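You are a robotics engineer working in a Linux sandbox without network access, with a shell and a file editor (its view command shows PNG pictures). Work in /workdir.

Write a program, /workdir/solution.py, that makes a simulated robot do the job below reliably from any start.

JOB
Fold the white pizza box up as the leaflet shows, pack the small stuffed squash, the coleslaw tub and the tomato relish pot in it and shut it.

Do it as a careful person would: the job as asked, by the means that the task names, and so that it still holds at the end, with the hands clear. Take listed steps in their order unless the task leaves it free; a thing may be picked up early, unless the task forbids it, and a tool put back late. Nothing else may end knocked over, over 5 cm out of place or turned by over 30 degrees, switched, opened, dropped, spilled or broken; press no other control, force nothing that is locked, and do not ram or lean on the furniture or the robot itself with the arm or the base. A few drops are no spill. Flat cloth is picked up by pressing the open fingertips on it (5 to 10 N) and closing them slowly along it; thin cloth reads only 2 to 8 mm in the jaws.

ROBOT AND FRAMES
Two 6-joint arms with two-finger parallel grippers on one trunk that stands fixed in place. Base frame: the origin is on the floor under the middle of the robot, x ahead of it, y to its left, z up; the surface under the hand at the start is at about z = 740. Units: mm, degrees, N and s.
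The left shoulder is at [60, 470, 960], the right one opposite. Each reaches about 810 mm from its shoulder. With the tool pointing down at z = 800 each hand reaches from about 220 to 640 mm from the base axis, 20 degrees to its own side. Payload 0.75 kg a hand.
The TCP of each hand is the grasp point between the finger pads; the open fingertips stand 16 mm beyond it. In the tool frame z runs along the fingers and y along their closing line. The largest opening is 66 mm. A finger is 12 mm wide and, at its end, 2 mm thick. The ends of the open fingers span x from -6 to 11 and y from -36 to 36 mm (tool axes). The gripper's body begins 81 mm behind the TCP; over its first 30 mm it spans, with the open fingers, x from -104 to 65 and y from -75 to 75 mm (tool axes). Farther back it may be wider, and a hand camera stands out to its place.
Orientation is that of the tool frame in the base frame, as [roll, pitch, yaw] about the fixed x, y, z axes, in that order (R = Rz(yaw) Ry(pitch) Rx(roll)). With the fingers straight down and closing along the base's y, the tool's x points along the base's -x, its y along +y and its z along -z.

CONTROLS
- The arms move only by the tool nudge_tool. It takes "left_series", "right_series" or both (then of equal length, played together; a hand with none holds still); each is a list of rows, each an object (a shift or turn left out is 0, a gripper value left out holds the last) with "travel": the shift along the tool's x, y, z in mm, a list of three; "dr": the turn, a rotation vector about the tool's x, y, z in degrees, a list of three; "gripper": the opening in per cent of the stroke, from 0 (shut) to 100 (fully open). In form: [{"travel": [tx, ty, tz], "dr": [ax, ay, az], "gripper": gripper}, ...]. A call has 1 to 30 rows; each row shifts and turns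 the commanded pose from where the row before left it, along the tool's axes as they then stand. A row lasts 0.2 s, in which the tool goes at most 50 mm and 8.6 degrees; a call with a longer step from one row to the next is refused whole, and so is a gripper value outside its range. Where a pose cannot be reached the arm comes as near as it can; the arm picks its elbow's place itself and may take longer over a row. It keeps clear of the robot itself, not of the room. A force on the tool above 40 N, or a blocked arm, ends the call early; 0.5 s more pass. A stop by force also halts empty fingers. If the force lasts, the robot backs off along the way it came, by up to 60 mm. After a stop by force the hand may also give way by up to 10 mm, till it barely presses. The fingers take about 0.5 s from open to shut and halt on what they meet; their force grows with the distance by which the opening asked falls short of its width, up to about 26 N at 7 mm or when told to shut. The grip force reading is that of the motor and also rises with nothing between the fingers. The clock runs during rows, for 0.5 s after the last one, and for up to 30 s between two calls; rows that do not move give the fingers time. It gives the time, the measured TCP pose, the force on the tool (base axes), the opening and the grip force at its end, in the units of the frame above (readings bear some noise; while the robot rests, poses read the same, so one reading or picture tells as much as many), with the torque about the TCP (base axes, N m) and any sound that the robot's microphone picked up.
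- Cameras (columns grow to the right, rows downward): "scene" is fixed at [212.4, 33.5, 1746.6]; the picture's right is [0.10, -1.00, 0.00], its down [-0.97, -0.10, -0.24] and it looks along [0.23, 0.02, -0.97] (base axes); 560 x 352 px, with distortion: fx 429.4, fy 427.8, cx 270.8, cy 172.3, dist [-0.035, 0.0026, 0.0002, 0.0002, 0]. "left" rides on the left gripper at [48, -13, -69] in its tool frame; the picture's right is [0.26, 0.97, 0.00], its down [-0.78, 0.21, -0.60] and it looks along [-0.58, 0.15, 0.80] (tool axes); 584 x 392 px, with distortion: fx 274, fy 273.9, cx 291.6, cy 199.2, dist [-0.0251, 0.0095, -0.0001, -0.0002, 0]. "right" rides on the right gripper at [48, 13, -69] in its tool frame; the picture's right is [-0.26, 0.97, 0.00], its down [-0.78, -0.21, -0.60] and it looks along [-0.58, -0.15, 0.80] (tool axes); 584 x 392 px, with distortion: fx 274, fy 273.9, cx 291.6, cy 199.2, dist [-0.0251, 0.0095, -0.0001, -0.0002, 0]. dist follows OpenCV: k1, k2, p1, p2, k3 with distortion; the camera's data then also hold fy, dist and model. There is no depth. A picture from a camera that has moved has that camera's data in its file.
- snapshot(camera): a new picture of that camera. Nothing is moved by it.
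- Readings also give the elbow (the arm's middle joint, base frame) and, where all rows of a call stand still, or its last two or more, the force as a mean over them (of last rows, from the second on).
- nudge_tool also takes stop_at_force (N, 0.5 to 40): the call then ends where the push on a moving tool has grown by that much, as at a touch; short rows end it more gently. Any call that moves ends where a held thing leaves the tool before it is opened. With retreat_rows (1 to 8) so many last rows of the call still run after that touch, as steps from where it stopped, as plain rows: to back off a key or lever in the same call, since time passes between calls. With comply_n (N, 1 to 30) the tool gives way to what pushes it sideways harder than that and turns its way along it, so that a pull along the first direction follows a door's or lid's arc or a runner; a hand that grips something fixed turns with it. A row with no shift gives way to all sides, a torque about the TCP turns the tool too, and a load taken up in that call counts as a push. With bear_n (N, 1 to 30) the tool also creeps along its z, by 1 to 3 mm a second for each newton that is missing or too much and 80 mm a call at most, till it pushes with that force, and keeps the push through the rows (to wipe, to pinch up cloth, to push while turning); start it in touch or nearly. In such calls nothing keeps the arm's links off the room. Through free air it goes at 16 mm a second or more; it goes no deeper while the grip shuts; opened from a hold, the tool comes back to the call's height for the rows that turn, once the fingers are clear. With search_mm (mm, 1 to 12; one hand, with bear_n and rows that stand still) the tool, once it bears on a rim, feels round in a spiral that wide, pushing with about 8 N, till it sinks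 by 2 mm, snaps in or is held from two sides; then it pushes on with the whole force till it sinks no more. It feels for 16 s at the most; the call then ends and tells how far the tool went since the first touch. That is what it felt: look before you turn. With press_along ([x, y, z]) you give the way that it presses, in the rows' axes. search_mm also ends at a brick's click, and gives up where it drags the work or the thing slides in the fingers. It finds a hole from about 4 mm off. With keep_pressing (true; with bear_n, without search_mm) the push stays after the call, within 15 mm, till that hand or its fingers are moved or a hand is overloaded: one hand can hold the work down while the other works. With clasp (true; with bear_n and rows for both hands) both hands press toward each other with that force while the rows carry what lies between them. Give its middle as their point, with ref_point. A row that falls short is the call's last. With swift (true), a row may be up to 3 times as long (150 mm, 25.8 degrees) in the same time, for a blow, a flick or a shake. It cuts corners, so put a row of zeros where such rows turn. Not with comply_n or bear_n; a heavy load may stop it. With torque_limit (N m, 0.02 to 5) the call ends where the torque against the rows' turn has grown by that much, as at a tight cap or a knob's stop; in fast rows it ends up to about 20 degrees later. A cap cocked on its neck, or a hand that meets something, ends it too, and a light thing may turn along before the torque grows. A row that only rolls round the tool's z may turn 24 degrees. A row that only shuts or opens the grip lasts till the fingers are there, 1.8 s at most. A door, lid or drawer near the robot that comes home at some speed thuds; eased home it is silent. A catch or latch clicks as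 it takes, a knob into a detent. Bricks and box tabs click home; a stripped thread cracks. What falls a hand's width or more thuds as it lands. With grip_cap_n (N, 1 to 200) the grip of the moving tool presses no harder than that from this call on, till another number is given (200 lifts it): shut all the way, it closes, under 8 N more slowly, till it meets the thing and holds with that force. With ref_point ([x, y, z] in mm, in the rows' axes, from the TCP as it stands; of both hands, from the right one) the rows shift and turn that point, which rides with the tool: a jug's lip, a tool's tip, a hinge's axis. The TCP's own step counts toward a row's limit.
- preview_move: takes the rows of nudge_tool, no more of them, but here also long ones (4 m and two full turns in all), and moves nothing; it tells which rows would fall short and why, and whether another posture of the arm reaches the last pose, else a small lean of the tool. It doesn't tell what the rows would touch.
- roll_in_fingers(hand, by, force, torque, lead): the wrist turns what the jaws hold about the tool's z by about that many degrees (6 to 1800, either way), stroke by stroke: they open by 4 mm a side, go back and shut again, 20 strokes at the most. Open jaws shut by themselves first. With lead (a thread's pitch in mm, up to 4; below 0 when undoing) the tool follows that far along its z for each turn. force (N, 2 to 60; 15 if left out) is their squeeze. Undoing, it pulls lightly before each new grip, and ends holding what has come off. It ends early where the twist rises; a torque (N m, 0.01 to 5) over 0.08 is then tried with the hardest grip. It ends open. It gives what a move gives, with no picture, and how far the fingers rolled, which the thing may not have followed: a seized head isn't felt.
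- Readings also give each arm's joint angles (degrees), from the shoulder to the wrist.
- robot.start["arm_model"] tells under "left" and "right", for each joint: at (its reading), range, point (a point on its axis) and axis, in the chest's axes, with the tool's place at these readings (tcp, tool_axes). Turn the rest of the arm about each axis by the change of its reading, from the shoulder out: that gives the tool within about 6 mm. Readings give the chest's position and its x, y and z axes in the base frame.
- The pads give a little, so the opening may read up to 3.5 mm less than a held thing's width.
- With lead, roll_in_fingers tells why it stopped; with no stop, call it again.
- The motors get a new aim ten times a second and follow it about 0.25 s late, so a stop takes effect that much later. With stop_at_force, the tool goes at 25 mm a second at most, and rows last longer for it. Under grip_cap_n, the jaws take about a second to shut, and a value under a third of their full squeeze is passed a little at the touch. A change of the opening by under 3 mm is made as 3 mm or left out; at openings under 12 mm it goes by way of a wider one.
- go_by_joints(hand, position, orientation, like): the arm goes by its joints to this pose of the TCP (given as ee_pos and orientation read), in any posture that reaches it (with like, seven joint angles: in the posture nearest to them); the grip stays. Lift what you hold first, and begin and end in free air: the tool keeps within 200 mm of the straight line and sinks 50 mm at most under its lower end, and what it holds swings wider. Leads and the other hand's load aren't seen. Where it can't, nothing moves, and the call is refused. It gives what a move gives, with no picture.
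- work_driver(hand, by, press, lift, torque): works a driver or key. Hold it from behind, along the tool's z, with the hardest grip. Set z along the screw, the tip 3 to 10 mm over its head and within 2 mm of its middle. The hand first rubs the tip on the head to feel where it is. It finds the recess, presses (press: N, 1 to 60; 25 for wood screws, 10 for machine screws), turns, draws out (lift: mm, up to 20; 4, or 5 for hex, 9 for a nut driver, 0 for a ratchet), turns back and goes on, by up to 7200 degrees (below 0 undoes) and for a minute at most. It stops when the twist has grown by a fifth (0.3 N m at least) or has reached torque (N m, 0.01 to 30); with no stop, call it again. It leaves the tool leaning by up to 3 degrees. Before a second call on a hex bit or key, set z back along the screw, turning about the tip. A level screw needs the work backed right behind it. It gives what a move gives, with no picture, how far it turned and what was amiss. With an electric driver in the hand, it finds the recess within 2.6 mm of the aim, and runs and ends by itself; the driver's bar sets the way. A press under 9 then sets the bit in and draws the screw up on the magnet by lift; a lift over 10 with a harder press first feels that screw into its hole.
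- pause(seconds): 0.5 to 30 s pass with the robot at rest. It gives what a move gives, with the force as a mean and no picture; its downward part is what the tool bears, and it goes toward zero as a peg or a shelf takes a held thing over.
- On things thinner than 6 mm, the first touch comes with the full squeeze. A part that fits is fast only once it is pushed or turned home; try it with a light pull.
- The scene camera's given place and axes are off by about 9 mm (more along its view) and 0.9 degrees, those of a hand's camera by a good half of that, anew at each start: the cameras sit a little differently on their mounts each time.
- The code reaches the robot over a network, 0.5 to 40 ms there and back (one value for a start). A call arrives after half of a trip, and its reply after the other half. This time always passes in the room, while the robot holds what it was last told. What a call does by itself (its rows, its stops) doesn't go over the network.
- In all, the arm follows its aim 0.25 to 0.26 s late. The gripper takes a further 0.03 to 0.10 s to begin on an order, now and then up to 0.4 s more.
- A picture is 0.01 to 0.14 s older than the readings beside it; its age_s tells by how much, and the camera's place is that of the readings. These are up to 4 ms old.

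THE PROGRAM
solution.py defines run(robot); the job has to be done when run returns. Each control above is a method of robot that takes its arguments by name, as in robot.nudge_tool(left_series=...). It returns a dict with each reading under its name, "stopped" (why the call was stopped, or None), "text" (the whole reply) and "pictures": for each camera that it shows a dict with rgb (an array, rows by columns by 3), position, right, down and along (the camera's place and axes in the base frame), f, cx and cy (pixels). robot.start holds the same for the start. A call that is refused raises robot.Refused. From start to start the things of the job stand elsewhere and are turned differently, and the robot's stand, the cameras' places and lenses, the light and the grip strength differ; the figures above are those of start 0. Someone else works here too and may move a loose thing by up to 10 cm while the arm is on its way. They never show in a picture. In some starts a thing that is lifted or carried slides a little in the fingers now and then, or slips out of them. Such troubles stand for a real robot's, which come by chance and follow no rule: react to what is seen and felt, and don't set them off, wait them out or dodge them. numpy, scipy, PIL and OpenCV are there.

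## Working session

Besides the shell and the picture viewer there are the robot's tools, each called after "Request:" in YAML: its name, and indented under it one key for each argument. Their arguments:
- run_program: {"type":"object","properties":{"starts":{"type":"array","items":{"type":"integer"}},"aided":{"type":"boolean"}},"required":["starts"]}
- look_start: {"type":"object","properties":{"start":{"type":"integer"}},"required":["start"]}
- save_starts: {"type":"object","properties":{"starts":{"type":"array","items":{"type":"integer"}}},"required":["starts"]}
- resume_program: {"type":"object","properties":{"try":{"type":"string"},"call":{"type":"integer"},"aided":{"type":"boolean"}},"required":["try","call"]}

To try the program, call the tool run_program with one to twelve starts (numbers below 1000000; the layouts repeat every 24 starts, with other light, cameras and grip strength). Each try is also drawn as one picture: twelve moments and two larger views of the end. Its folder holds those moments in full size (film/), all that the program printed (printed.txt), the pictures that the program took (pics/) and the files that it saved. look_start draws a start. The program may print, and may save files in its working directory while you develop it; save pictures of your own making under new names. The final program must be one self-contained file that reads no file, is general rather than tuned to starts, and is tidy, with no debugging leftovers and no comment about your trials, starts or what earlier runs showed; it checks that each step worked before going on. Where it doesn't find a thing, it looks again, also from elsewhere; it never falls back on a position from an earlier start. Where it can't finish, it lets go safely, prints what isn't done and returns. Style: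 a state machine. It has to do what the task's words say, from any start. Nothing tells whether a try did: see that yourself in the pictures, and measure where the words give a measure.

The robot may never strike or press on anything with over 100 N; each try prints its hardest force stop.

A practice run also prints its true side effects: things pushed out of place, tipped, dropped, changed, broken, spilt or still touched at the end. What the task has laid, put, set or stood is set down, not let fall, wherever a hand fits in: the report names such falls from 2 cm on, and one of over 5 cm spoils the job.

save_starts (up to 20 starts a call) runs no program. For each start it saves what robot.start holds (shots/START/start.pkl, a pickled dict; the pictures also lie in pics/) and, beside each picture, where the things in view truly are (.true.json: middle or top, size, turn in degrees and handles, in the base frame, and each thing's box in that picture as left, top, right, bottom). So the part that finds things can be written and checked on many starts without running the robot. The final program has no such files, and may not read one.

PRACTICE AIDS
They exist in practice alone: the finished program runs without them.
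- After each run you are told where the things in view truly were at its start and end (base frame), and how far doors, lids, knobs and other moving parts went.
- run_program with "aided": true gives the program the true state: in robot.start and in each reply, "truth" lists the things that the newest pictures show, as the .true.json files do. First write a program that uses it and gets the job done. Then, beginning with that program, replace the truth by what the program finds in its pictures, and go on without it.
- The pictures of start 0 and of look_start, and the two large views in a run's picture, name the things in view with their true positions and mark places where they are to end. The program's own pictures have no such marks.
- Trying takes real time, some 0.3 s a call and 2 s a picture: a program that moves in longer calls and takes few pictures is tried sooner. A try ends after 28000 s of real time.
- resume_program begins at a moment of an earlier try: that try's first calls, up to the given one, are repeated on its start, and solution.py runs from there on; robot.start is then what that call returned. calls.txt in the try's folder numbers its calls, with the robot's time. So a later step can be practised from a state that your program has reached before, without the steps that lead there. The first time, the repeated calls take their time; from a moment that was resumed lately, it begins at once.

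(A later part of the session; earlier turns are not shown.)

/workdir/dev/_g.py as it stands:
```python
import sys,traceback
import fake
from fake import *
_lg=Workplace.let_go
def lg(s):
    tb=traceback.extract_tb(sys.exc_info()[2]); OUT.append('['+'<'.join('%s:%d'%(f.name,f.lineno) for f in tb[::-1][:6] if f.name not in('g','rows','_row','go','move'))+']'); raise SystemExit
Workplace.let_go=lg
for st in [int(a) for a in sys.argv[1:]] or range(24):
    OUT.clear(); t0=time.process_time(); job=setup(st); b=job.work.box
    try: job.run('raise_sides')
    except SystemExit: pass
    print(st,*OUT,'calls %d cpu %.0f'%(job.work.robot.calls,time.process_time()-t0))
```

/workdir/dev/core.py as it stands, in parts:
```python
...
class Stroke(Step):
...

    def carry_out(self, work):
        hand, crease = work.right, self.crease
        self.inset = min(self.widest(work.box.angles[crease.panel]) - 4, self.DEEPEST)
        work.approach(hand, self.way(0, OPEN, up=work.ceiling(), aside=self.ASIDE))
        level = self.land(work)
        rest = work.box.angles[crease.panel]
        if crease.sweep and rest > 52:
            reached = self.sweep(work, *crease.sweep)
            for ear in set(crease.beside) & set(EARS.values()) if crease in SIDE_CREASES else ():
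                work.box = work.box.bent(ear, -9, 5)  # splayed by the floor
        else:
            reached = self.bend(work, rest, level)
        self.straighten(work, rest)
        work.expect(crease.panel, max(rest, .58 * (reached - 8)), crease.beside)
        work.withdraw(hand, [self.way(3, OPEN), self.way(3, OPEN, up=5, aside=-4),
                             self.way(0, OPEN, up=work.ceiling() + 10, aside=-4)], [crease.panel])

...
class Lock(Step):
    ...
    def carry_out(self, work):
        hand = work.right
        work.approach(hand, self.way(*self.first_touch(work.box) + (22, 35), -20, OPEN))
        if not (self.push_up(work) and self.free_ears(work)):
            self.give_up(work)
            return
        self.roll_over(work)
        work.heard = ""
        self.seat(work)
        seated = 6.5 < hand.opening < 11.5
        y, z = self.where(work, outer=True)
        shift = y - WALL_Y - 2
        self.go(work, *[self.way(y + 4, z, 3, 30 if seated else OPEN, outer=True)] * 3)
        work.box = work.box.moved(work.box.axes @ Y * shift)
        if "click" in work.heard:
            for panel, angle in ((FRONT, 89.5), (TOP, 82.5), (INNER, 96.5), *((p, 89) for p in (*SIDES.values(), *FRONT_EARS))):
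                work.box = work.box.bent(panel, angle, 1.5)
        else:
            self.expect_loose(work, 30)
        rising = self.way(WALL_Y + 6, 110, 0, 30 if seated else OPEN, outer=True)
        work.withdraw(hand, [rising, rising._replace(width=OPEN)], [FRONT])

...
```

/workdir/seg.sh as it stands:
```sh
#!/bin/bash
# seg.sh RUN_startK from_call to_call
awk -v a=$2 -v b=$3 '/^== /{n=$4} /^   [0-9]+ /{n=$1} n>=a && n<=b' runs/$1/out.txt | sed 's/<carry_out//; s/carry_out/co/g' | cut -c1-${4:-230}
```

```bash
cd /workdir; for s in 31 8 16 26 29 1; do echo "--- $s"; awk '/STEP Lock/{p=1} /^== /{p=0} p' runs/092_start$s/out.txt | grep  "push_up:168[56]\|free_ears:1699\|free_ears:170[35]\|STEP" | sed 's/<carry_out//; s/carry_out/co/g; s/ r e / /; s/push_up//; s/free_ears//; s/ box .*//' | cut -c1-150 | head -n 24; done 2>/dev/null
```

```text
--- 31
 STEP Lock {'x': -10, 'finger': 1} margin 50 at [359.0 -260.8] 0 cpu 0.0
   308 :1685 [-2.2 -5.7 -5.6] tip [-7.8 39.3 47.6] F [3.1 3.1 0.2] op 65.4/0 ns=91 fs=90 nfe=103 ffe=89 fw=85 wt=96
   309 :1686 [-3.8 -8.2 -8.3] tip [-8.4 36.8 44.0] F [1.1 3.3 4.2] op 65.4/0 nfe=100 iw=8
   310 :1699 [0.5 -6.7 -3.6] tip [-6.3 83.5 40.7] F [1.3 1.5 -2.4] op 31.0/1 ns=85 fs=87 nfe=82 ffe=84 fw=47 wt=69 iw=-2
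   311 :1703 [-4.4 -4.8 -5.5] tip [-10.4 87.0 38.6] F [0.0 1.0 -1.2] op 24.2/1 fw=44 wt=86 iw=1
   312 :1705 [-0.6 -21.2 -11.1] tip [-10.4 124.1 35.0] F [-2.5 -1.2 1.1] op 23.9/0 ns=83 fs=85 nfe=73 ffe=76 fw=29 wt=81
 STEP Lock {'x': -10, 'finger': 1} margin 47 at [362.5 -382.1] -2 cpu 0.0
   340 :1685 [-0.1 -4.2 -1.6] tip [-6.4 37.3 51.7] F [2.8 3.3 -0.2] op 65.4/0 ns=89 fs=89 nfe=102 fw=81 wt=95
   341 :1686 [-3.8 -7.6 -3.3] tip [-8.1 47.0 49.1] F [2.1 0.8 2.2] op 65.7/0 ns=86 fs=87 nfe=85 ffe=86 fw=56 wt=82
   342 :1699 [-0.2 -4.8 -3.6] tip [-4.7 86.6 45.7] F [2.7 1.5 -2.1] op 32.9/0 nfe=82 ffe=84 fw=45 wt=73 iw=-1
   343 :1703 [-3.2 -4.8 -5.5] tip [-7.9 87.0 43.7] F [-0.6 0.3 -1.4] op 26.0/0
   344 :1705 [-3.8 -17.8 -10.7] tip [-7.7 120.9 36.6] F [-2.9 -0.5 0.4] op 26.0/1 ns=84 fs=86 nfe=78 ffe=81 fw=38 wt=75
 STEP Lock {'x': -10, 'finger': 1} margin 52 at [359.8 -497.8] -1 cpu 0.0
   371 :1685 [1.1 -0.5 0.3] tip [-3.3 40.6 53.4] F [3.1 1.4 0.3] op 66.0/0 ns=88 fs=88 nfe=108 ffe=107 fw=80
   372 :1686 [-2.0 -3.2 -2.2] tip [-3.5 39.0 49.8] F [1.5 2.1 5.3] op 66.0/0 ns=90 fs=90 nfe=96 ffe=95 fw=79 wt=98 iw=4
   373 :1699 [-2.8 -4.0 -2.7] tip [-3.7 85.6 47.0] F [2.3 0.7 -0.6] op 31.0/0 ns=85 fs=87 nfe=82 ffe=83 fw=44 wt=76 iw=-1 napkin 552,-717,762 t0 B[202
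   374 :1703 [-3.4 -1.9 -4.2] tip [-4.5 87.4 45.7] F [2.5 -0.0 -0.8] op 23.9/0
   375 :1705 [-9.2 -13.8 -8.0] tip [-3.5 119.8 40.6] F [-3.2 0.3 1.7] op 24.2/0 nfe=76 ffe=79 fw=32 wt=83 napkin 553,-720,762 t0 B[204.9 -119.6]
 STEP Lock {'x': -10, 'finger': 1} margin 65 at [355.2 -600.9] -2 cpu 0.0
   403 :1685 [-2.4 -0.7 -1.5] tip [-6.1 40.8 51.3] F [-0.8 1.0 2.1] op 66.0/0 ns=89 fs=89 nfe=106 ffe=105 fw=80 wt=95
   404 :1686 [-4.3 -0.7 -4.8] tip [-6.0 40.0 46.9] F [1.9 1.6 9.7] op 66.0/0 ns=91 fs=91 nfe=101 ffe=99 iw=9
   405 :1699 [0.0 -3.8 -0.5] tip [-4.7 46.9 47.7] F [-1.1 1.2 0.9] op 44.6/4 nfe=89 ffe=89
   406 :1703 [-1.4 -2.9 1.8] tip [-4.8 56.1 48.4] F [3.4 -0.7 4.4] op 37.8/0 iw=7
   407 :1705 [-10.1 -11.2 -3.7] tip [-3.6 97.2 47.7] F [2.3 0.6 -1.2] op 37.8/0 ns=88 fw=72 iw=2
--- 8
 STEP Lock {'x': -10, 'finger': 1} margin 50 at [344.9 -199.5] 11 cpu 0.0
   334 :1685 [0.2 -2.4 -0.5] tip [-12.1 50.5 52.6] F [3.5 4.7 1.9] op 65.8/0 ns=87 fs=87 ffe=126 fw=83
   335 :1686 [0.4 -5.7 -1.5] tip [-11.7 47.2 50.7] F [0.4 1.9 3.3] op 65.8/0 ns=90 fs=90 ffe=119 wt=94
   336 :1699 [1.2 -7.1 -5.2] tip [-12.4 45.9 47.6] F [2.8 2.7 -1.3] op 49.7/5 ns=92 ffe=89 wt=96 iw=5
   337 :1703 [2.2 -7.9 -4.1] tip [-11.8 56.9 46.6] F [-2.3 -1.3 9.1] op 42.9/0 wt=94 iw=12
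   338 :1705 [0.6 -25.0 -14.3] tip [-9.4 94.3 34.2] F [-2.8 -1.7 2.3] op 43.6/2 iw=15
 STEP Lock {'x': -10, 'finger': 1} margin 48 at [363.6 -273.6] 10 cpu 0.0
   367 :1685 [0.7 -4.9 -4.4] tip [-12.4 45.5 48.9] F [3.6 3.5 -0.1] op 66.0/0 ns=90 fs=90 ffe=97 fw=78 wt=93
   368 :1686 [-0.8 -8.8 -6.1] tip [-12.3 50.8 46.3] F [0.2 0.7 1.8] op 66.0/0 ns=87 fs=87 ffe=86 fw=56 wt=80
   369 :1699 [-2.1 -5.8 -5.7] tip [-13.4 70.0 42.5] F [2.6 2.1 0.3] op 47.3/6 fw=54
   370 :1703 [-5.2 -2.1 -6.4] tip [-16.2 76.2 39.9] F [-3.1 -1.5 1.0] op 40.5/0 fw=52
   371 :1705 [-5.9 -21.2 -12.7] tip [-15.6 127.1 33.9] F [-3.1 -1.5 2.2] op 40.5/0 ns=85 fs=86 ffe=80 fw=34
 STEP Lock {'x': -10, 'finger': 1} margin 51 at [386.3 -381.2] 10 cpu 0.0
   397 :1685 [-1.4 -4.5 -1.7] tip [-14.5 44.7 51.5] F [3.4 1.4 0.3] op 66.0/0 ns=88 fs=88 ffe=99 fw=79 wt=90
   398 :1686 [-5.4 -6.8 -4.1] tip [-17.6 52.4 48.1] F [2.3 -0.6 2.7] op 66.0/0 ns=87 ffe=86 fw=56 wt=80
   399 :1699 [-1.1 -5.1 -2.6] tip [-15.3 70.5 47.4] F [2.4 1.3 0.5] op 47.7/4 fs=87
   400 :1703 [-7.0 -3.4 -3.5] tip [-21.5 86.8 44.7] F [-1.8 0.1 -1.3] op 40.3/0 ffe=83 fw=42 wt=78
   401 :1705 [-9.1 -17.0 -8.6] tip [-22.2 123.9 38.7] F [-3.7 -0.3 2.4] op 40.5/0 ffe=81 fw=37 wt=80
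 STEP Lock {'x': -10, 'finger': 1} margin 60 at [402.9 -487.7] 10 cpu 0.0
   429 :1685 [-2.8 -3.4 -3.0] tip [-16.0 47.4 50.0] F [3.1 0.8 -0.6] op 65.8/0 ns=87 fs=88 ffe=86 fw=60 wt=81
   430 :1686 [-6.1 -2.8 -4.5] tip [-15.8 49.9 47.4] F [0.8 0.7 1.8] op 65.8/0
   431 :1699 [-3.1 -5.3 -3.8] tip [-14.8 67.3 45.4] F [-1.2 0.0 0.3] op 48.8/4 fw=57
   432 :1703 [-3.7 -3.8 -4.1] tip [-17.0 73.9 43.3] F [4.1 -2.2 -1.9] op 41.8/0 ffe=85 fw=52
   433 :1705 [-9.1 -14.8 -5.4] tip [-16.7 116.1 42.6] F [3.3 0.1 -0.9] op 41.8/0 ns=86 fs=86 ffe=82 fw=44 wt=90
--- 16
 STEP Lock {'x': -10, 'finger': 1} margin 38 at [328.5 -174.5] 6 cpu 0.0
   338 :1685 [3.9 -1.3 -2.6] tip [-11.5 45.9 50.6] F [2.8 5.4 2.7] op 66.0/0 ns=90 fs=90 nfe=122 ffe=124 fw=91
   339 :1686 [3.6 -2.0 -2.6] tip [-11.7 44.4 49.4] F [-0.7 3.6 8.6] op 65.6/0 iw=4
   340 :1699 [0.4 -7.5 -2.7] tip [-11.4 44.3 48.3] F [2.4 5.2 3.8] op 44.9/3 ns=91 fs=92 nfe=90 ffe=120 wt=90 iw=5
   341 :1703 [2.6 -8.5 -0.6] tip [-10.3 53.0 48.9] F [-2.4 -1.0 16.3] op 38.1/0 ffe=117 fw=89
   342 :1705 [1.4 -20.0 -10.6] tip [-10.5 89.6 39.8] F [-1.7 3.8 12.2] op 38.1/0
 STEP Lock {'x': -10, 'finger': 1} margin 41 at [340.0 -252.8] 5 cpu 0.0
   372 :1685 [-0.6 -1.9 -4.9] tip [-13.5 48.9 48.3] F [3.1 4.2 1.2] op 66.0/0 ns=90 fs=90 nfe=89 ffe=92 fw=83 wt=96 iw=6
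   373 :1686 [-1.3 -4.4 -6.2] tip [-14.1 47.5 45.9] F [1.0 4.8 5.3] op 66.0/0 ffe=90 wt=94 iw=11
   374 :1699 [-1.9 -7.5 -3.6] tip [-15.0 41.1 44.8] F [3.2 2.6 -0.7] op 51.7/4
   375 :1703 [-1.8 -7.1 -5.0] tip [-13.1 50.5 41.1] F [-1.9 -0.6 6.2] op 44.2/0 wt=90 iw=24
   376 :1705 [-3.2 -25.6 -13.6] tip [-13.1 90.9 31.7] F [-3.0 -1.6 2.4] op 44.5/1 fw=85 wt=93 iw=16
 STEP Lock {'x': -10, 'finger': 1} margin 40 at [351.8 -338.6] 3 cpu 0.0
   405 :1685 [-2.7 -5.7 -2.2] tip [-15.9 44.9 51.1] F [3.7 3.0 -1.2] op 65.6/0 ns=89 fs=89 nfe=92 fw=77 wt=88 iw=15
   406 :1686 [-5.5 -8.5 -3.7] tip [-17.4 49.4 48.6] F [1.4 0.8 1.4] op 65.6/0 nfe=86 ffe=86 fw=57 wt=74 iw=12
   407 :1699 [-1.9 -6.1 -3.9] tip [-14.3 90.6 44.8] F [0.4 -0.3 -2.3] op 30.9/0 ns=87 fs=86 nfe=84 ffe=84 fw=48 wt=59 iw=9
   408 :1703 [0.0 0.0 0.0] tip [-14.7 90.6 44.8] F [-0.4 0.4 -1.4] op 30.9/0
   409 :1705 [-11.6 -20.4 -12.9] tip [-23.2 120.7 25.1] F [-3.7 -0.9 1.7] op 24.8/0 fw=45 wt=55
 STEP Lock {'x': -10, 'finger': 1} margin 46 at [361.8 -447.3] 3 cpu 0.0
   437 :1685 [-0.6 -3.2 -3.9] tip [-15.7 47.6 49.2] F [4.0 1.3 -1.8] op 65.6/0 ns=88 fs=88 nfe=86 ffe=86 fw=59 wt=75
   438 :1686 [-3.8 -4.4 -4.7] tip [-16.9 49.4 47.4] F [0.5 0.4 1.3] op 65.6/0 fw=57 wt=74
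   439 :1699 [-2.2 -3.7 -2.3] tip [-16.0 69.4 46.7] F [3.1 1.5 0.5] op 46.9/4
   440 :1703 [0.0 0.0 0.0] tip [-14.6 90.8 45.4] F [0.8 0.8 -0.8] op 40.8/0 ns=86 nfe=83 ffe=83 fw=43 wt=68
   441 :1705 [-15.9 -15.2 -10.9] tip [-26.5 123.0 25.7] F [-2.7 0.2 1.3] op 40.8/0 fs=86
--- 26
 STEP Lock {'x': -10, 'finger': 1} margin 57 at [414.1 -254.3] 7 cpu 0.0
   335 :1685 [-0.3 1.6 -4.2] tip [-13.9 47.8 49.0] F [3.9 5.6 3.1] op 65.9/0 ns=92 fs=92 nfe=124 ffe=124 fw=92
   336 :1686 [-0.6 3.2 -3.5] tip [-13.9 47.7 48.5] F [3.2 6.5 11.4] op 65.3/0
   337 :1699 [-1.9 -8.2 -1.7] tip [-14.8 47.0 48.4] F [1.2 3.2 6.4] op 45.4/5 iw=5
   338 :1703 [-0.4 -10.4 -0.1] tip [-14.3 54.6 48.5] F [-4.0 -1.1 21.7] op 38.1/0 fs=89 nfe=120 ffe=90 fw=90
   339 :1705 [-1.4 -7.7 -0.6] tip [-13.2 90.6 49.8] F [-3.4 7.9 24.2] op 39.2/2 ns=90 nfe=90 wt=79 iw=2
 STEP Lock {'x': -10, 'finger': 1} margin 57 at [431.0 -347.2] 6 cpu 0.0
   386 :1685 [-3.6 -5.8 -5.2] tip [-14.3 43.2 48.0] F [3.9 1.6 -2.7] op 65.6/0
   387 :1686 [-7.3 -8.6 -7.4] tip [-15.4 45.2 44.8] F [0.3 1.5 0.9] op 65.6/0 l=1
   388 :1699 [-1.9 -3.7 -2.6] tip [-11.8 63.6 44.1] F [2.7 1.1 1.2] op 48.9/4
   389 :1703 [-4.4 -1.3 -3.5] tip [-13.4 72.9 41.2] F [1.6 1.4 2.6] op 42.9/1 ns=88 nfe=85 ffe=85 fw=45 bw=-0
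   390 :1705 [-8.2 -19.5 -9.1] tip [-13.1 126.9 37.7] F [-2.8 -0.2 2.7] op 42.4/0 nfe=81 ffe=81 fw=28 wt=70
 STEP Lock {'x': -10, 'finger': 1} margin 65 at [442.8 -489.6] 6 cpu 0.0
   422 :1685 [-0.7 -4.6 -3.5] tip [-12.0 55.6 49.5] F [2.4 0.8 -1.4] op 65.9/0
   423 :1686 [-4.8 -5.9 -6.4] tip [-16.2 54.6 45.5] F [-0.9 0.8 0.6] op 65.9/0
   424 :1699 [-3.8 -4.3 -2.5] tip [-14.0 67.9 45.2] F [0.2 1.0 0.8] op 52.1/5
   425 :1703 [-5.9 -1.4 -4.0] tip [-18.9 72.8 41.5] F [3.4 -0.7 -0.2] op 45.1/0 ns=88 fs=88 nfe=86 ffe=86 fw=47 wt=59
   426 :1705 [-11.2 -18.3 -7.9] tip [-16.2 126.4 38.4] F [3.4 -0.1 -0.8] op 44.8/0 nfe=82 ffe=82 fw=33 wt=66 iw=56
 STEP Lock {'x': -10, 'finger': 1} margin 57 at [390.9 -227.9] 11 cpu 0.0
   463 :1685 [-1.0 -5.2 -6.5] tip [-15.1 55.2 46.9] F [4.2 2.8 -1.2] op 65.9/0
   464 :1686 [-1.7 -7.8 -7.1] tip [-15.0 54.5 45.3] F [1.1 0.2 0.6] op 65.9/0
   465 :1699 [-2.7 -5.1 -5.6] tip [-14.9 68.2 42.0] F [2.9 2.1 0.7] op 50.5/4
   466 :1703 [-6.7 -5.7 -5.8] tip [-19.9 71.9 39.6] F [-3.3 -0.3 1.6] op 44.3/1 fw=51 wt=57
   467 :1705 [-6.4 -21.6 -12.0] tip [-19.7 130.0 34.3] F [-3.6 -0.4 3.4] op 44.0/1 ns=87 fs=87 nfe=80 ffe=80 fw=29 wt=67 iw=56
--- 29
 STEP Lock {'x': -10, 'finger': 1} margin 59 at [384.9 -222.7] 12 cpu 0.0
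   293 :1685 [0.1 -5.4 -3.1] tip [-10.1 40.6 50.4] F [3.9 3.7 0.7] op 65.9/0 ns=89 fs=89 nfe=115 ffe=116 fw=89 wt=88
   294 :1686 [-1.6 -9.8 -6.1] tip [-11.3 38.2 46.4] F [1.3 1.2 3.1] op 65.9/0 nfe=92 ffe=89 fw=87 wt=94 iw=4
   295 :1699 [-1.0 -7.3 -6.2] tip [-9.8 80.1 40.5] F [3.7 2.8 -1.8] op 31.2/1 ns=86 fs=86 nfe=84 ffe=84 fw=50 wt=65 iw=-1
   296 :1703 [-3.8 -5.0 -5.6] tip [-11.7 85.0 40.8] F [-0.3 1.2 -1.8] op 24.3/1 fw=46 wt=79 iw=2
   297 :1705 [-2.0 -25.1 -13.4] tip [-12.5 121.8 35.0] F [-3.4 -1.0 0.9] op 24.3/1 fs=85 nfe=79 ffe=78 fw=35 wt=73
 STEP Lock {'x': -10, 'finger': 1} margin 63 at [413.3 -346.9] 11 cpu 0.0
   324 :1685 [-2.0 -6.7 -2.9] tip [-11.9 41.2 50.4] F [3.5 1.9 0.7] op 65.5/0 ns=89 fs=89 nfe=103 fw=85 wt=92
   325 :1686 [-4.7 -8.3 -5.3] tip [-13.3 40.4 47.0] F [2.4 1.5 4.1] op 65.5/0 nfe=93 ffe=89 fw=83 wt=96 iw=5
   326 :1699 [-1.8 -5.9 -2.4] tip [-12.8 44.8 46.1] F [2.2 1.1 -1.5] op 45.4/3 nfe=89 iw=8
   327 :1703 [-0.4 -7.0 0.6] tip [-12.0 52.4 47.5] F [-5.0 -1.2 5.9] op 38.6/0
   328 :1705 [-3.3 -14.9 -3.5] tip [-11.2 83.2 47.9] F [-6.7 2.7 17.6] op 38.4/0 fw=90 wt=79 iw=2
--- 1
 STEP Lock {'x': -10, 'finger': 1} margin 57 at [437.4 -305.4] -3 cpu 0.0
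   324 :1685 [0.3 -2.9 -4.6] tip [-13.0 41.1 48.7] F [3.3 4.2 2.4] op 66.0/0 ns=91 fs=92 nfe=90 ffe=126 fw=90 wt=90
   325 :1686 [0.2 -1.2 -3.8] tip [-13.0 42.0 48.3] F [3.2 6.9 13.1] op 65.5/0
   326 :1699 [-0.3 -9.3 -2.2] tip [-13.7 40.0 48.0] F [3.0 4.2 5.0] op 47.5/3 iw=4
   327 :1703 [1.2 -12.0 0.1] tip [-13.0 50.3 48.5] F [-3.4 -2.2 18.7] op 40.1/0 ffe=121 fw=88 wt=92
   328 :1705 [-1.0 -24.3 -11.2] tip [-12.3 88.3 39.0] F [-2.6 2.5 9.9] op 39.8/0
 STEP Lock {'x': -10, 'finger': 1} margin 55 at [434.0 -398.9] -5 cpu 0.0
   355 :1685 [-2.0 -4.4 -3.4] tip [-15.2 44.6 50.0] F [2.5 2.7 1.3] op 65.5/0 ns=90 fs=90 nfe=98 ffe=102 fw=80 wt=97
   356 :1686 [-3.8 -5.7 -4.5] tip [-15.0 43.4 47.7] F [3.4 5.3 6.2] op 65.5/0 wt=95 iw=8
   357 :1699 [-1.9 -7.7 -2.5] tip [-15.3 45.7 47.1] F [3.1 2.1 -0.8] op 48.0/4 nfe=89 ffe=89 iw=10
   358 :1703 [-1.3 -8.9 -2.4] tip [-14.9 53.1 45.4] F [-3.0 -1.4 8.5] op 41.3/0 fw=82 wt=92 iw=16
   359 :1705 [-6.2 -24.4 -10.5] tip [-12.6 91.6 37.4] F [-3.8 -1.0 3.3] op 41.5/0 wt=94 iw=11
 STEP Lock {'x': -10, 'finger': 1} margin 59 at [425.6 -494.5] -6 cpu 0.0
   388 :1685 [-1.4 -7.5 -4.1] tip [-17.2 48.4 49.2] F [4.0 0.5 -2.9] op 66.0/0 nfe=86 ffe=85 fw=57 wt=81
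   389 :1686 [-2.9 -8.7 -5.0] tip [-18.4 50.2 47.2] F [0.6 0.8 1.8] op 66.0/0 fw=54
   390 :1699 [-2.4 -5.3 -4.3] tip [-16.2 69.1 44.5] F [2.6 1.1 -0.8] op 46.8/4
   391 :1703 [-4.9 -3.5 -6.8] tip [-18.2 88.1 40.2] F [3.9 0.7 -2.1] op 39.8/0 nfe=83 ffe=81 fw=41 wt=76
   392 :1705 [-8.8 -19.5 -9.8] tip [-19.3 124.5 35.8] F [-4.3 -0.3 4.1] op 39.8/1 nfe=81 ffe=79 fw=35
 STEP Lock {'x': -10, 'finger': 1} margin 71 at [411.3 -615.3] -6 cpu 0.0
   419 :1685 [-2.9 -3.4 -5.2] tip [-16.2 46.1 47.9] F [-0.4 1.0 4.2] op 65.8/0 ns=90 fs=90 nfe=98 fw=79 wt=95
   420 :1686 [-2.8 -1.9 -5.3] tip [-16.0 45.8 46.5] F [1.9 1.6 7.5] op 65.5/0 wt=93 iw=12
   421 :1699 [-4.5 -7.0 -2.6] tip [-15.1 47.1 45.8] F [-0.6 0.9 1.2] op 48.7/3 nfe=89 ffe=89 iw=14
   422 :1703 [-3.7 -7.1 -1.5] tip [-13.6 52.3 44.9] F [4.4 -1.9 2.9] op 41.8/0 wt=90 iw=19
   423 :1705 [-6.2 -12.8 -0.5] tip [-13.1 84.5 48.9] F [2.6 5.1 11.2] op 42.0/1 fw=90 iw=10
```

```bash
cd /workdir; ./seg.sh 092_start26 346 362 210 | sed 's/ r e / /'; echo; ./seg.sh 092_start8 434 447 200 | sed 's/ r e / /'; grep -h STOP runs/092_start*/out.txt | sed 's/row [0-9]*/row N/; s/[0-9.]* N/X N/' | cut -c1-110 | sort | uniq -c
```

```text
   346 roll_over:1724 [0.0 0.0 0.0] tip [-16.5 67.4 15.5] F [-2.5 -0.5 2.0] op 24.3/4 iw=58 box 422,-341 7
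   347 roll_over:1724 [-5.8 -4.3 -4.6] tip [-15.7 67.5 15.2] F [-4.2 -2.4 13.8] op 23.5/16 box 423,-340 7
   348 roll_over:1724 [-4.3 -5.7 -3.1] tip [-15.3 68.1 14.8] F [-3.3 -2.4 9.9] op 23.5/21 box 424,-339 7
   349 seat:1731 [-0.8 -3.6 -1.7] tip [-16.2 91.7 18.7] F [-2.7 -0.4 -0.4] op 23.5/22 iw=60 box 427,-337 6 z742 t1
   350 seat:1731 [0.2 1.4 2.2] tip [-16.6 93.3 22.5] F [1.1 1.1 3.6] op 20.5/22 wt=96 iw=63 box 428,-335 6
   351 seat:1731 [1.6 2.3 5.0] tip [-16.1 93.5 25.3] F [2.0 0.6 6.4] op 18.6/22 wt=91 iw=71 box 429,-335 6
   352 seat:1731 [1.8 2.4 3.4] tip [-15.8 93.1 23.6] F [2.4 2.6 5.0] op 17.8/22 wt=86 iw=79 box 429,-335 6
   353 seat:1731 [0.6 1.8 2.9] tip [-16.0 92.6 23.0] F [1.1 1.1 3.9] op 16.2/22 wt=80 iw=88 box 428,-336 6
   354 seat:1731 [0.8 1.1 1.6] tip [-16.5 91.5 21.4] F [2.9 1.7 1.5] op 11.3/22 wt=69 iw=106 box 429,-338 6
   355 seat:1734 [1.2 1.5 7.8] tip [-16.0 92.2 20.8] F [-8.4 -4.3 21.9] op 9.7/18 iw=108 box 429,-339 6
   356 co:1647<step [-0.8 -0.1 -1.9] tip [-18.3 95.8 18.8] F [2.8 1.5 -1.8] op 29.7/0 box 429,-339 6
   357 withdraw:1301 [-0.4 -1.8 -2.3] tip [-17.8 94.3 107.6] F [4.0 0.4 -1.1] op 65.9/0 box 429,-339 6
  LOOK 71 right 52 0.84 blur 4.5 moved [4.0 -21.6] -0.5 err [-1.7 -17.8] 0.4 rise -0.2 [0.1 0.0] ns 86(89)~6.0 fs 89(89)~1.0 nfe 80(90)~6.0 ffe 80(90)~6.0 fw 61(90)~5.1 wt 75(70)~6.2 iw 38(108)~6.6 2.4s
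   359 travel:429<find [0.8 1.4 0.9] tip [-105.1 -123.8 170.9] F [4.6 -0.2 -0.3] op 65.9/0 box 429,-339 6
  LOOK 72 right 107 0.71 blur 1.0 moved [0.3 22.7] -0.1 err [-1.5 4.9] 0.2 rise 1.2 [0.1 0.1] ns 90(89)~0.6 nfe 80(90)~6.0 ffe 80(90)~6.0 fw 75(90)~2.7 wt 83(70)~5.6 iw 44(108)~6.3 2.2s
== raise_front call 360 t 577 cpu 33 angles ns=90 fs=89 nfe=80 ffe=80 nbe=66 fbe=66 fw=75 wt=83 iw=44
== set_front call 360 t 577 cpu 33 angles ns=90 fs=89 nfe=80 ffe=80 nbe=66 fbe=66 fw=75 wt=83 iw=44
 STEP WallStroke {'crease': 'fw', 'finger': 1, 'middle': array([-10.0, 86.6, 2.8])} margin 58 at [426.9 -334.2] 6 cpu 0.0
   361 travel:429<approach [-1.7 0.5 2.2] tip [-13.4 58.0 80.1] F [-2.9 -1.9 0.4] op 65.9/0 box 429,-339 6
  LOOK 73 right 23 0.63 blur 3.3 moved [-2.2 -10.5] -0.1 err [-3.7 -5.5] 0.1 rise 0.2 [0.1 0.0] nfe 80(90)~6.0 ffe 80(90)~6.0 fw 76(90)~2.6 wt 83(70)~5.0 iw 44(108)~6.1 1.1s

   434 free_ears:1706 [-8.5 -14.1 -3.3] tip [-16.0 114.7 44.6] F [0.9 0.6 0.9] op 37.8/1 wt=87 box 420,-581 12
   435 free_ears:1709 [-5.5 -8.7 -3.7] tip [-13.8 121.0 44.0] F [-3.3 1.5 0.1] op 37.8/0 fw=42 wt=80 box 421,-582 12
   436 roll_over:1717 [-0.3 -3.4 0.2] tip [-10.6 80.2 35.1] F [2.4 -0.8 -1.8] op 49.7/0 box 421,-582 12
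   437 roll_over:1724 [0.4 0.6 1.6] tip [-9.0 82.8 35.2] F [-2.6 1.4 1.1] op 41.8/0 box 421,-584 12
   438 roll_over:1724 [-0.2 -0.8 -0.7] tip [-9.6 89.8 27.7] F [-2.7 1.0 0.9] op 37.8/0 ffe=80 fw=40 box 422,-589 12
   439 roll_over:1724 [-0.8 -0.3 -0.4] tip [-10.8 96.0 23.5] F [-3.1 0.1 1.4] op 31.9/0 box 423,-590 12
   440 roll_over:1724 [-0.5 -0.5 0.2] tip [-9.9 102.7 20.2] F [-3.2 0.4 1.1] op 26.0/0 wt=78 box 423,-592 12
   441 roll_over:1724 [3.4 -1.2 2.9] tip [-6.3 108.3 20.1] F [-1.7 0.5 2.7] op 19.8/0 wt=73 iw=7 box 424,-593 12
   442 roll_over:1724 [4.7 -2.9 4.4] tip [-4.8 111.3 19.6] F [-4.7 0.8 4.3] op 16.3/8 ns=84 fs=84 wt=71 box 424,-593 12
   443 seat:1731 [9.2 -6.7 11.5] tip [-5.7 115.3 31.2] F [-0.2 -1.8 5.3] op 8.8/33 ns=82 fs=82 ffe=83 fw=58 wt=49 iw=4 box 425,-589 10
   444 seat:1734 [11.3 -5.2 17.0] tip [-4.4 116.9 29.8] F [-7.6 0.3 25.8] op 8.8/33 fw=56 box 426,-589 10
   445 co:1647<step [6.7 -2.7 7.9] tip [-8.8 120.3 37.5] F [-1.8 1.7 -3.7] op 30.4/0 ffe=81 fw=51 wt=64 iw=5 box 426,-591 10
   446 withdraw:1301 [2.9 -3.2 7.4] tip [-12.4 119.7 117.2] F [-3.9 0.9 -0.6] op 66.0/0 box 426,-591 10
  LOOK 88 right 76 0.91 blur 1.6 moved [1.8 -28.3] -0.4 err [-4.1 2.0] -0.3 rise 1.0 [0.2 -0.1] ns 85(81)~2.6 fs 82(82)~0.8 nfe 80(82)~6.0 ffe 81(81)~5.1 fw 52(51)~0.6 wt 63(64)~4.3 iw 5(5)~5.1 1.1s
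== raise_front call 447 t 785 cpu 40 angles ns=85 fs=82 nfe=80 ffe=81 nbe=70 fbe=68 fw=52 wt=63 iw=5
== set_front call 447 t 785 cpu 40 angles ns=85 fs=82 nfe=80 ffe=81 nbe=70 fbe=68 fw=52 wt=63 iw=5
 STEP WallStroke {'crease': 'fw', 'finger': 1, 'middle': array([15.0, 86.6, 2.8])} margin 51 at [421.7 -589.7] 10 cpu 0.0
     11   STOP stopped in rowX N (right hand): the force on the tool passed its limit at 40 N (the readings are from a
      1   STOP stopped in rowX N (right hand): the force on the tool passed its limit at 42 N (the readings are from a
      1   STOP stopped in rowX N (right hand): the force on the tool passed its limit at 44 N (the readings are from a
      2   STOP stopped in rowX N (right hand): the force on the tool passed its limit at 45 N (the readings are from a
      1   STOP stopped in rowX N (right hand): the force on the tool passed its limit at 46 N (the readings are from a
      2   STOP stopped in rowX N (right hand): the force on the tool passed its limit at 48 N (the readings are from a
      1   STOP stopped in rowX N (right hand): the force on the tool passed its limit at 49 N (the readings are from a
      1   STOP stopped in rowX N (right hand): the force on the tool passed its limit at 52 N (the readings are from a
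     48   STOP stopped in rowX N (right hand): the held thing left the tool; the commanded pose is now the measured on
```

```bash
cd /workdir; cat dev/ed.py dev/fake.py dev/all.sh build.sh
```

```text
def sub(f,a,b):
    f='/workdir/src/'+f+'.py' if '/' not in f else f
    s=open(f).read(); assert s.count(a)==1,(f,a,s.count(a)); open(f,'w').write(s.replace(a,b))
# planner dry run with a perfect robot: fake.py [-v] starts...
from core import *
import core,pickle,sys,time,glob,json
np.set_printoptions(precision=0,suppress=True,linewidth=200)
class Robot:
    class Refused(Exception): pass
    def __init__(s,st):
        s.start=pickle.load(open(f'../shots/{st}/start.pkl','rb')); s.t=0; s.calls=0
        s.p={h:[vec(*s.start[h+'_ee_pos']),Rotation.from_euler('xyz',s.start[h+'_orientation'],degrees=True).as_matrix(),66.] for h in('left','right')}
    def reply(s):
        r=dict(text='',stopped=None); s.calls+=1
        for h,(p,R,w) in s.p.items(): r.update({h+'_ee_pos':p,h+'_orientation':Rotation.from_matrix(R).as_euler('xyz',degrees=True),h+'_opening':w,h+'_contact_force':[0,0,0]})
        return r
    def pause(s,seconds): s.t+=seconds; return s.reply()
    def nudge_tool(s,**k):
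        for h in s.p:
            for row in k.get(h+'_series',[]):
                p,R,w=s.p[h]; s.p[h]=[p+R@row['travel'],R@turn(row.get('dr',[0,0,0])),max(row['gripper']*.66,3) if 'gripper' in row else w]
        s.t+=.5+.2*max(len(v) for n,v in k.items() if n.endswith('series')); return s.reply()
core.COMPLIANCE[:]=0; core.BACKLASH[:]=1e-6
def see(s,hand,doubts=None): s.box=s.box._replace(doubts=np.full(15,1.)); s.robot.t+=1; return True
Workplace.see=see
def expect(s,panel,angle,beside=()):
    b=s.box; a=b.angles[panel]
    if panel in(1,2):
        angle=min(angle,83); b=b.moved(b.axes@X*(4 if panel==1 else -7))
    if panel==7: angle=min(angle,48); b=b.moved(b.axes@Y*-5)
    s.box=b.bent(panel,angle,1)
Workplace.expect=expect
core.Stroke.rock=lambda s,w:-2.4
_l=Lock.carry_out
def lock(s,w):
    _l(s,w)
Lock.carry_out=lock
Workplace.align=lambda s,h:None
Workplace.moved_meanwhile=lambda s:False
Workplace.check_packing=lambda s:None
_pu=Lock.push_up
Lock.push_up=lambda s,w:(_pu(s,w),True)[1]
_fe=Lock.free_ears
Lock.free_ears=lambda s,w:(_fe(s,w),True)[1]
def decide(s,h,sh): s.box=sh[0]._replace(doubts=np.full(15,1.))
Workplace.decide=decide
def calibrate(s,h):
    n=len(list(s.viewpoints(h))); h.calibrated=True
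    if n<5: OUT.append('views%d'%n)
Workplace.calibrate=calibrate
def find_food(s,foods):
    s.park(s.hands.values(),s.ceiling())
    for f in foods: s.items[f]=s.true[f]
Workplace.find_food=find_food
Workplace.spot=lambda s,h,f,n,r:s.items[f]
def take(s,w,h):
    w.glide(h,[s.pick.way(s.item)]); OUT.append('%s%s%d/%d'%(s.item.food.name[:2]+'F'*isinstance(s,Fetch),h.name[0].upper(),s.pick.tilt,s.pick.roll)); return 50
Pick.take=take
Pick.carry=lambda s,w,h,ways,**k:w.move(h,ways)
_seat=Lock.seat
def seat(s,w): _seat(s,w); w.heard='click'
Lock.seat=seat
core.print=lambda *a:OUT.append('"%s"'%a[0][-34:]) if 'shut.' not in a[0] and not (OUT and OUT[-1][1:-1]==a[0][-34:]) else 0
V='-v' in sys.argv; OUT=[]
_c=Workplace.choose
def choose(s,t,l=()):
    st=_c(s,t,l)
    if not st: return st
    m=st.margin(s,Places.of(s.box))[0]; n=type(st).__name__[:4]+str(getattr(st,'crease',[''])[0])
    if V: print('   ',n,'%.0f'%m,s.box.centre[:2],round(s.box.yaw))
    if m<25: OUT.append('%s!%.0f'%(n,m))
    return st
Workplace.choose=choose
for c in(Drag,Slide):
    def wrap_(f):
        def g(s,w,p): OUT.append('>%.0f,%.0f,%.0f'%(*p[-1].centre[:2],p[-1].yaw)); return f(s,w,p)
        return g
    c.carry=wrap_(c.carry)
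for n,f in list(vars(Job).items()):
    if callable(f) and f.__code__.co_argcount==1 and n[0]!='_' and n!='locked':
        def w_(f,n):
            def g(s):
                if getattr(s,'now',0)!=n: s.now=n; OUT.append(n.split('_')[-1][:5].upper())
                return f(s)
            return g
        setattr(Job,n,w_(f,n))
def setup(st):
    job=Job(Robot(st)); w=job.work; T=json.load(open(f'../shots/{st}/pics/000_scene.true.json'))['things']; b=T[0]; w.box=Box(vec(*b['centre'][:2],740),wrap(b['yaw']-180)); job.T=T
    f=sorted(sum((glob.glob(f'../runs/*_start{st+24*k}/room.pkl') for k in range(1)),[]))
    if f: w.room=Room.__new__(Room); vars(w.room).update(pickle.load(open(f[-1],'rb')))
    else:
        from t4 import room_for
        w.room=Room(w.box,[room_for(st)[2]])
    w.true={}
    for g in glob.glob(f'../shots/{st}/pics/*.true.json'):
        for t in json.load(open(g))['things']:
            for f in FOODS:
                if f.name in t['name']: w.true[f]=Item(f,vec(*t['centre'][:2],750),t['yaw']+90)
    w.park(w.hands.values(),80); return job
if __name__=='__main__':
  for st in [int(a) for a in sys.argv[1:] if a!='-v'] or range(24):
    OUT.clear(); t0=time.process_time(); job=setup(st); b=job.work.box; job.run('raise_sides'); print(st,b.centre[:2],round(b.yaw),*OUT,'t=%.0f calls %d cpu %.1f'%(job.work.robot.t,job.work.robot.calls,time.process_time()-t0))
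cd /workdir; ./build.sh; cd dev; export OMP_NUM_THREADS=1 OPENBLAS_NUM_THREADS=1
python3 _g.py 0 1 2 3 4 5 6 7 8 9 10 11 > /tmp/a.txt 2>&1 & python3 _g.py 12 13 14 15 16 17 18 19 20 21 22 23 > /tmp/b.txt 2>&1; wait; cat /tmp/a.txt /tmp/b.txt | sed 's/FRONT FRONT/FRONT/'
#!/bin/bash
# build.sh [dev file]: core.py = library for offline tests; solution.py = library (+ dev hook)
cd /workdir; cat src/*.py > dev/core.py; cat src/*.py ${1:+dev/$1.py} > solution.py
```

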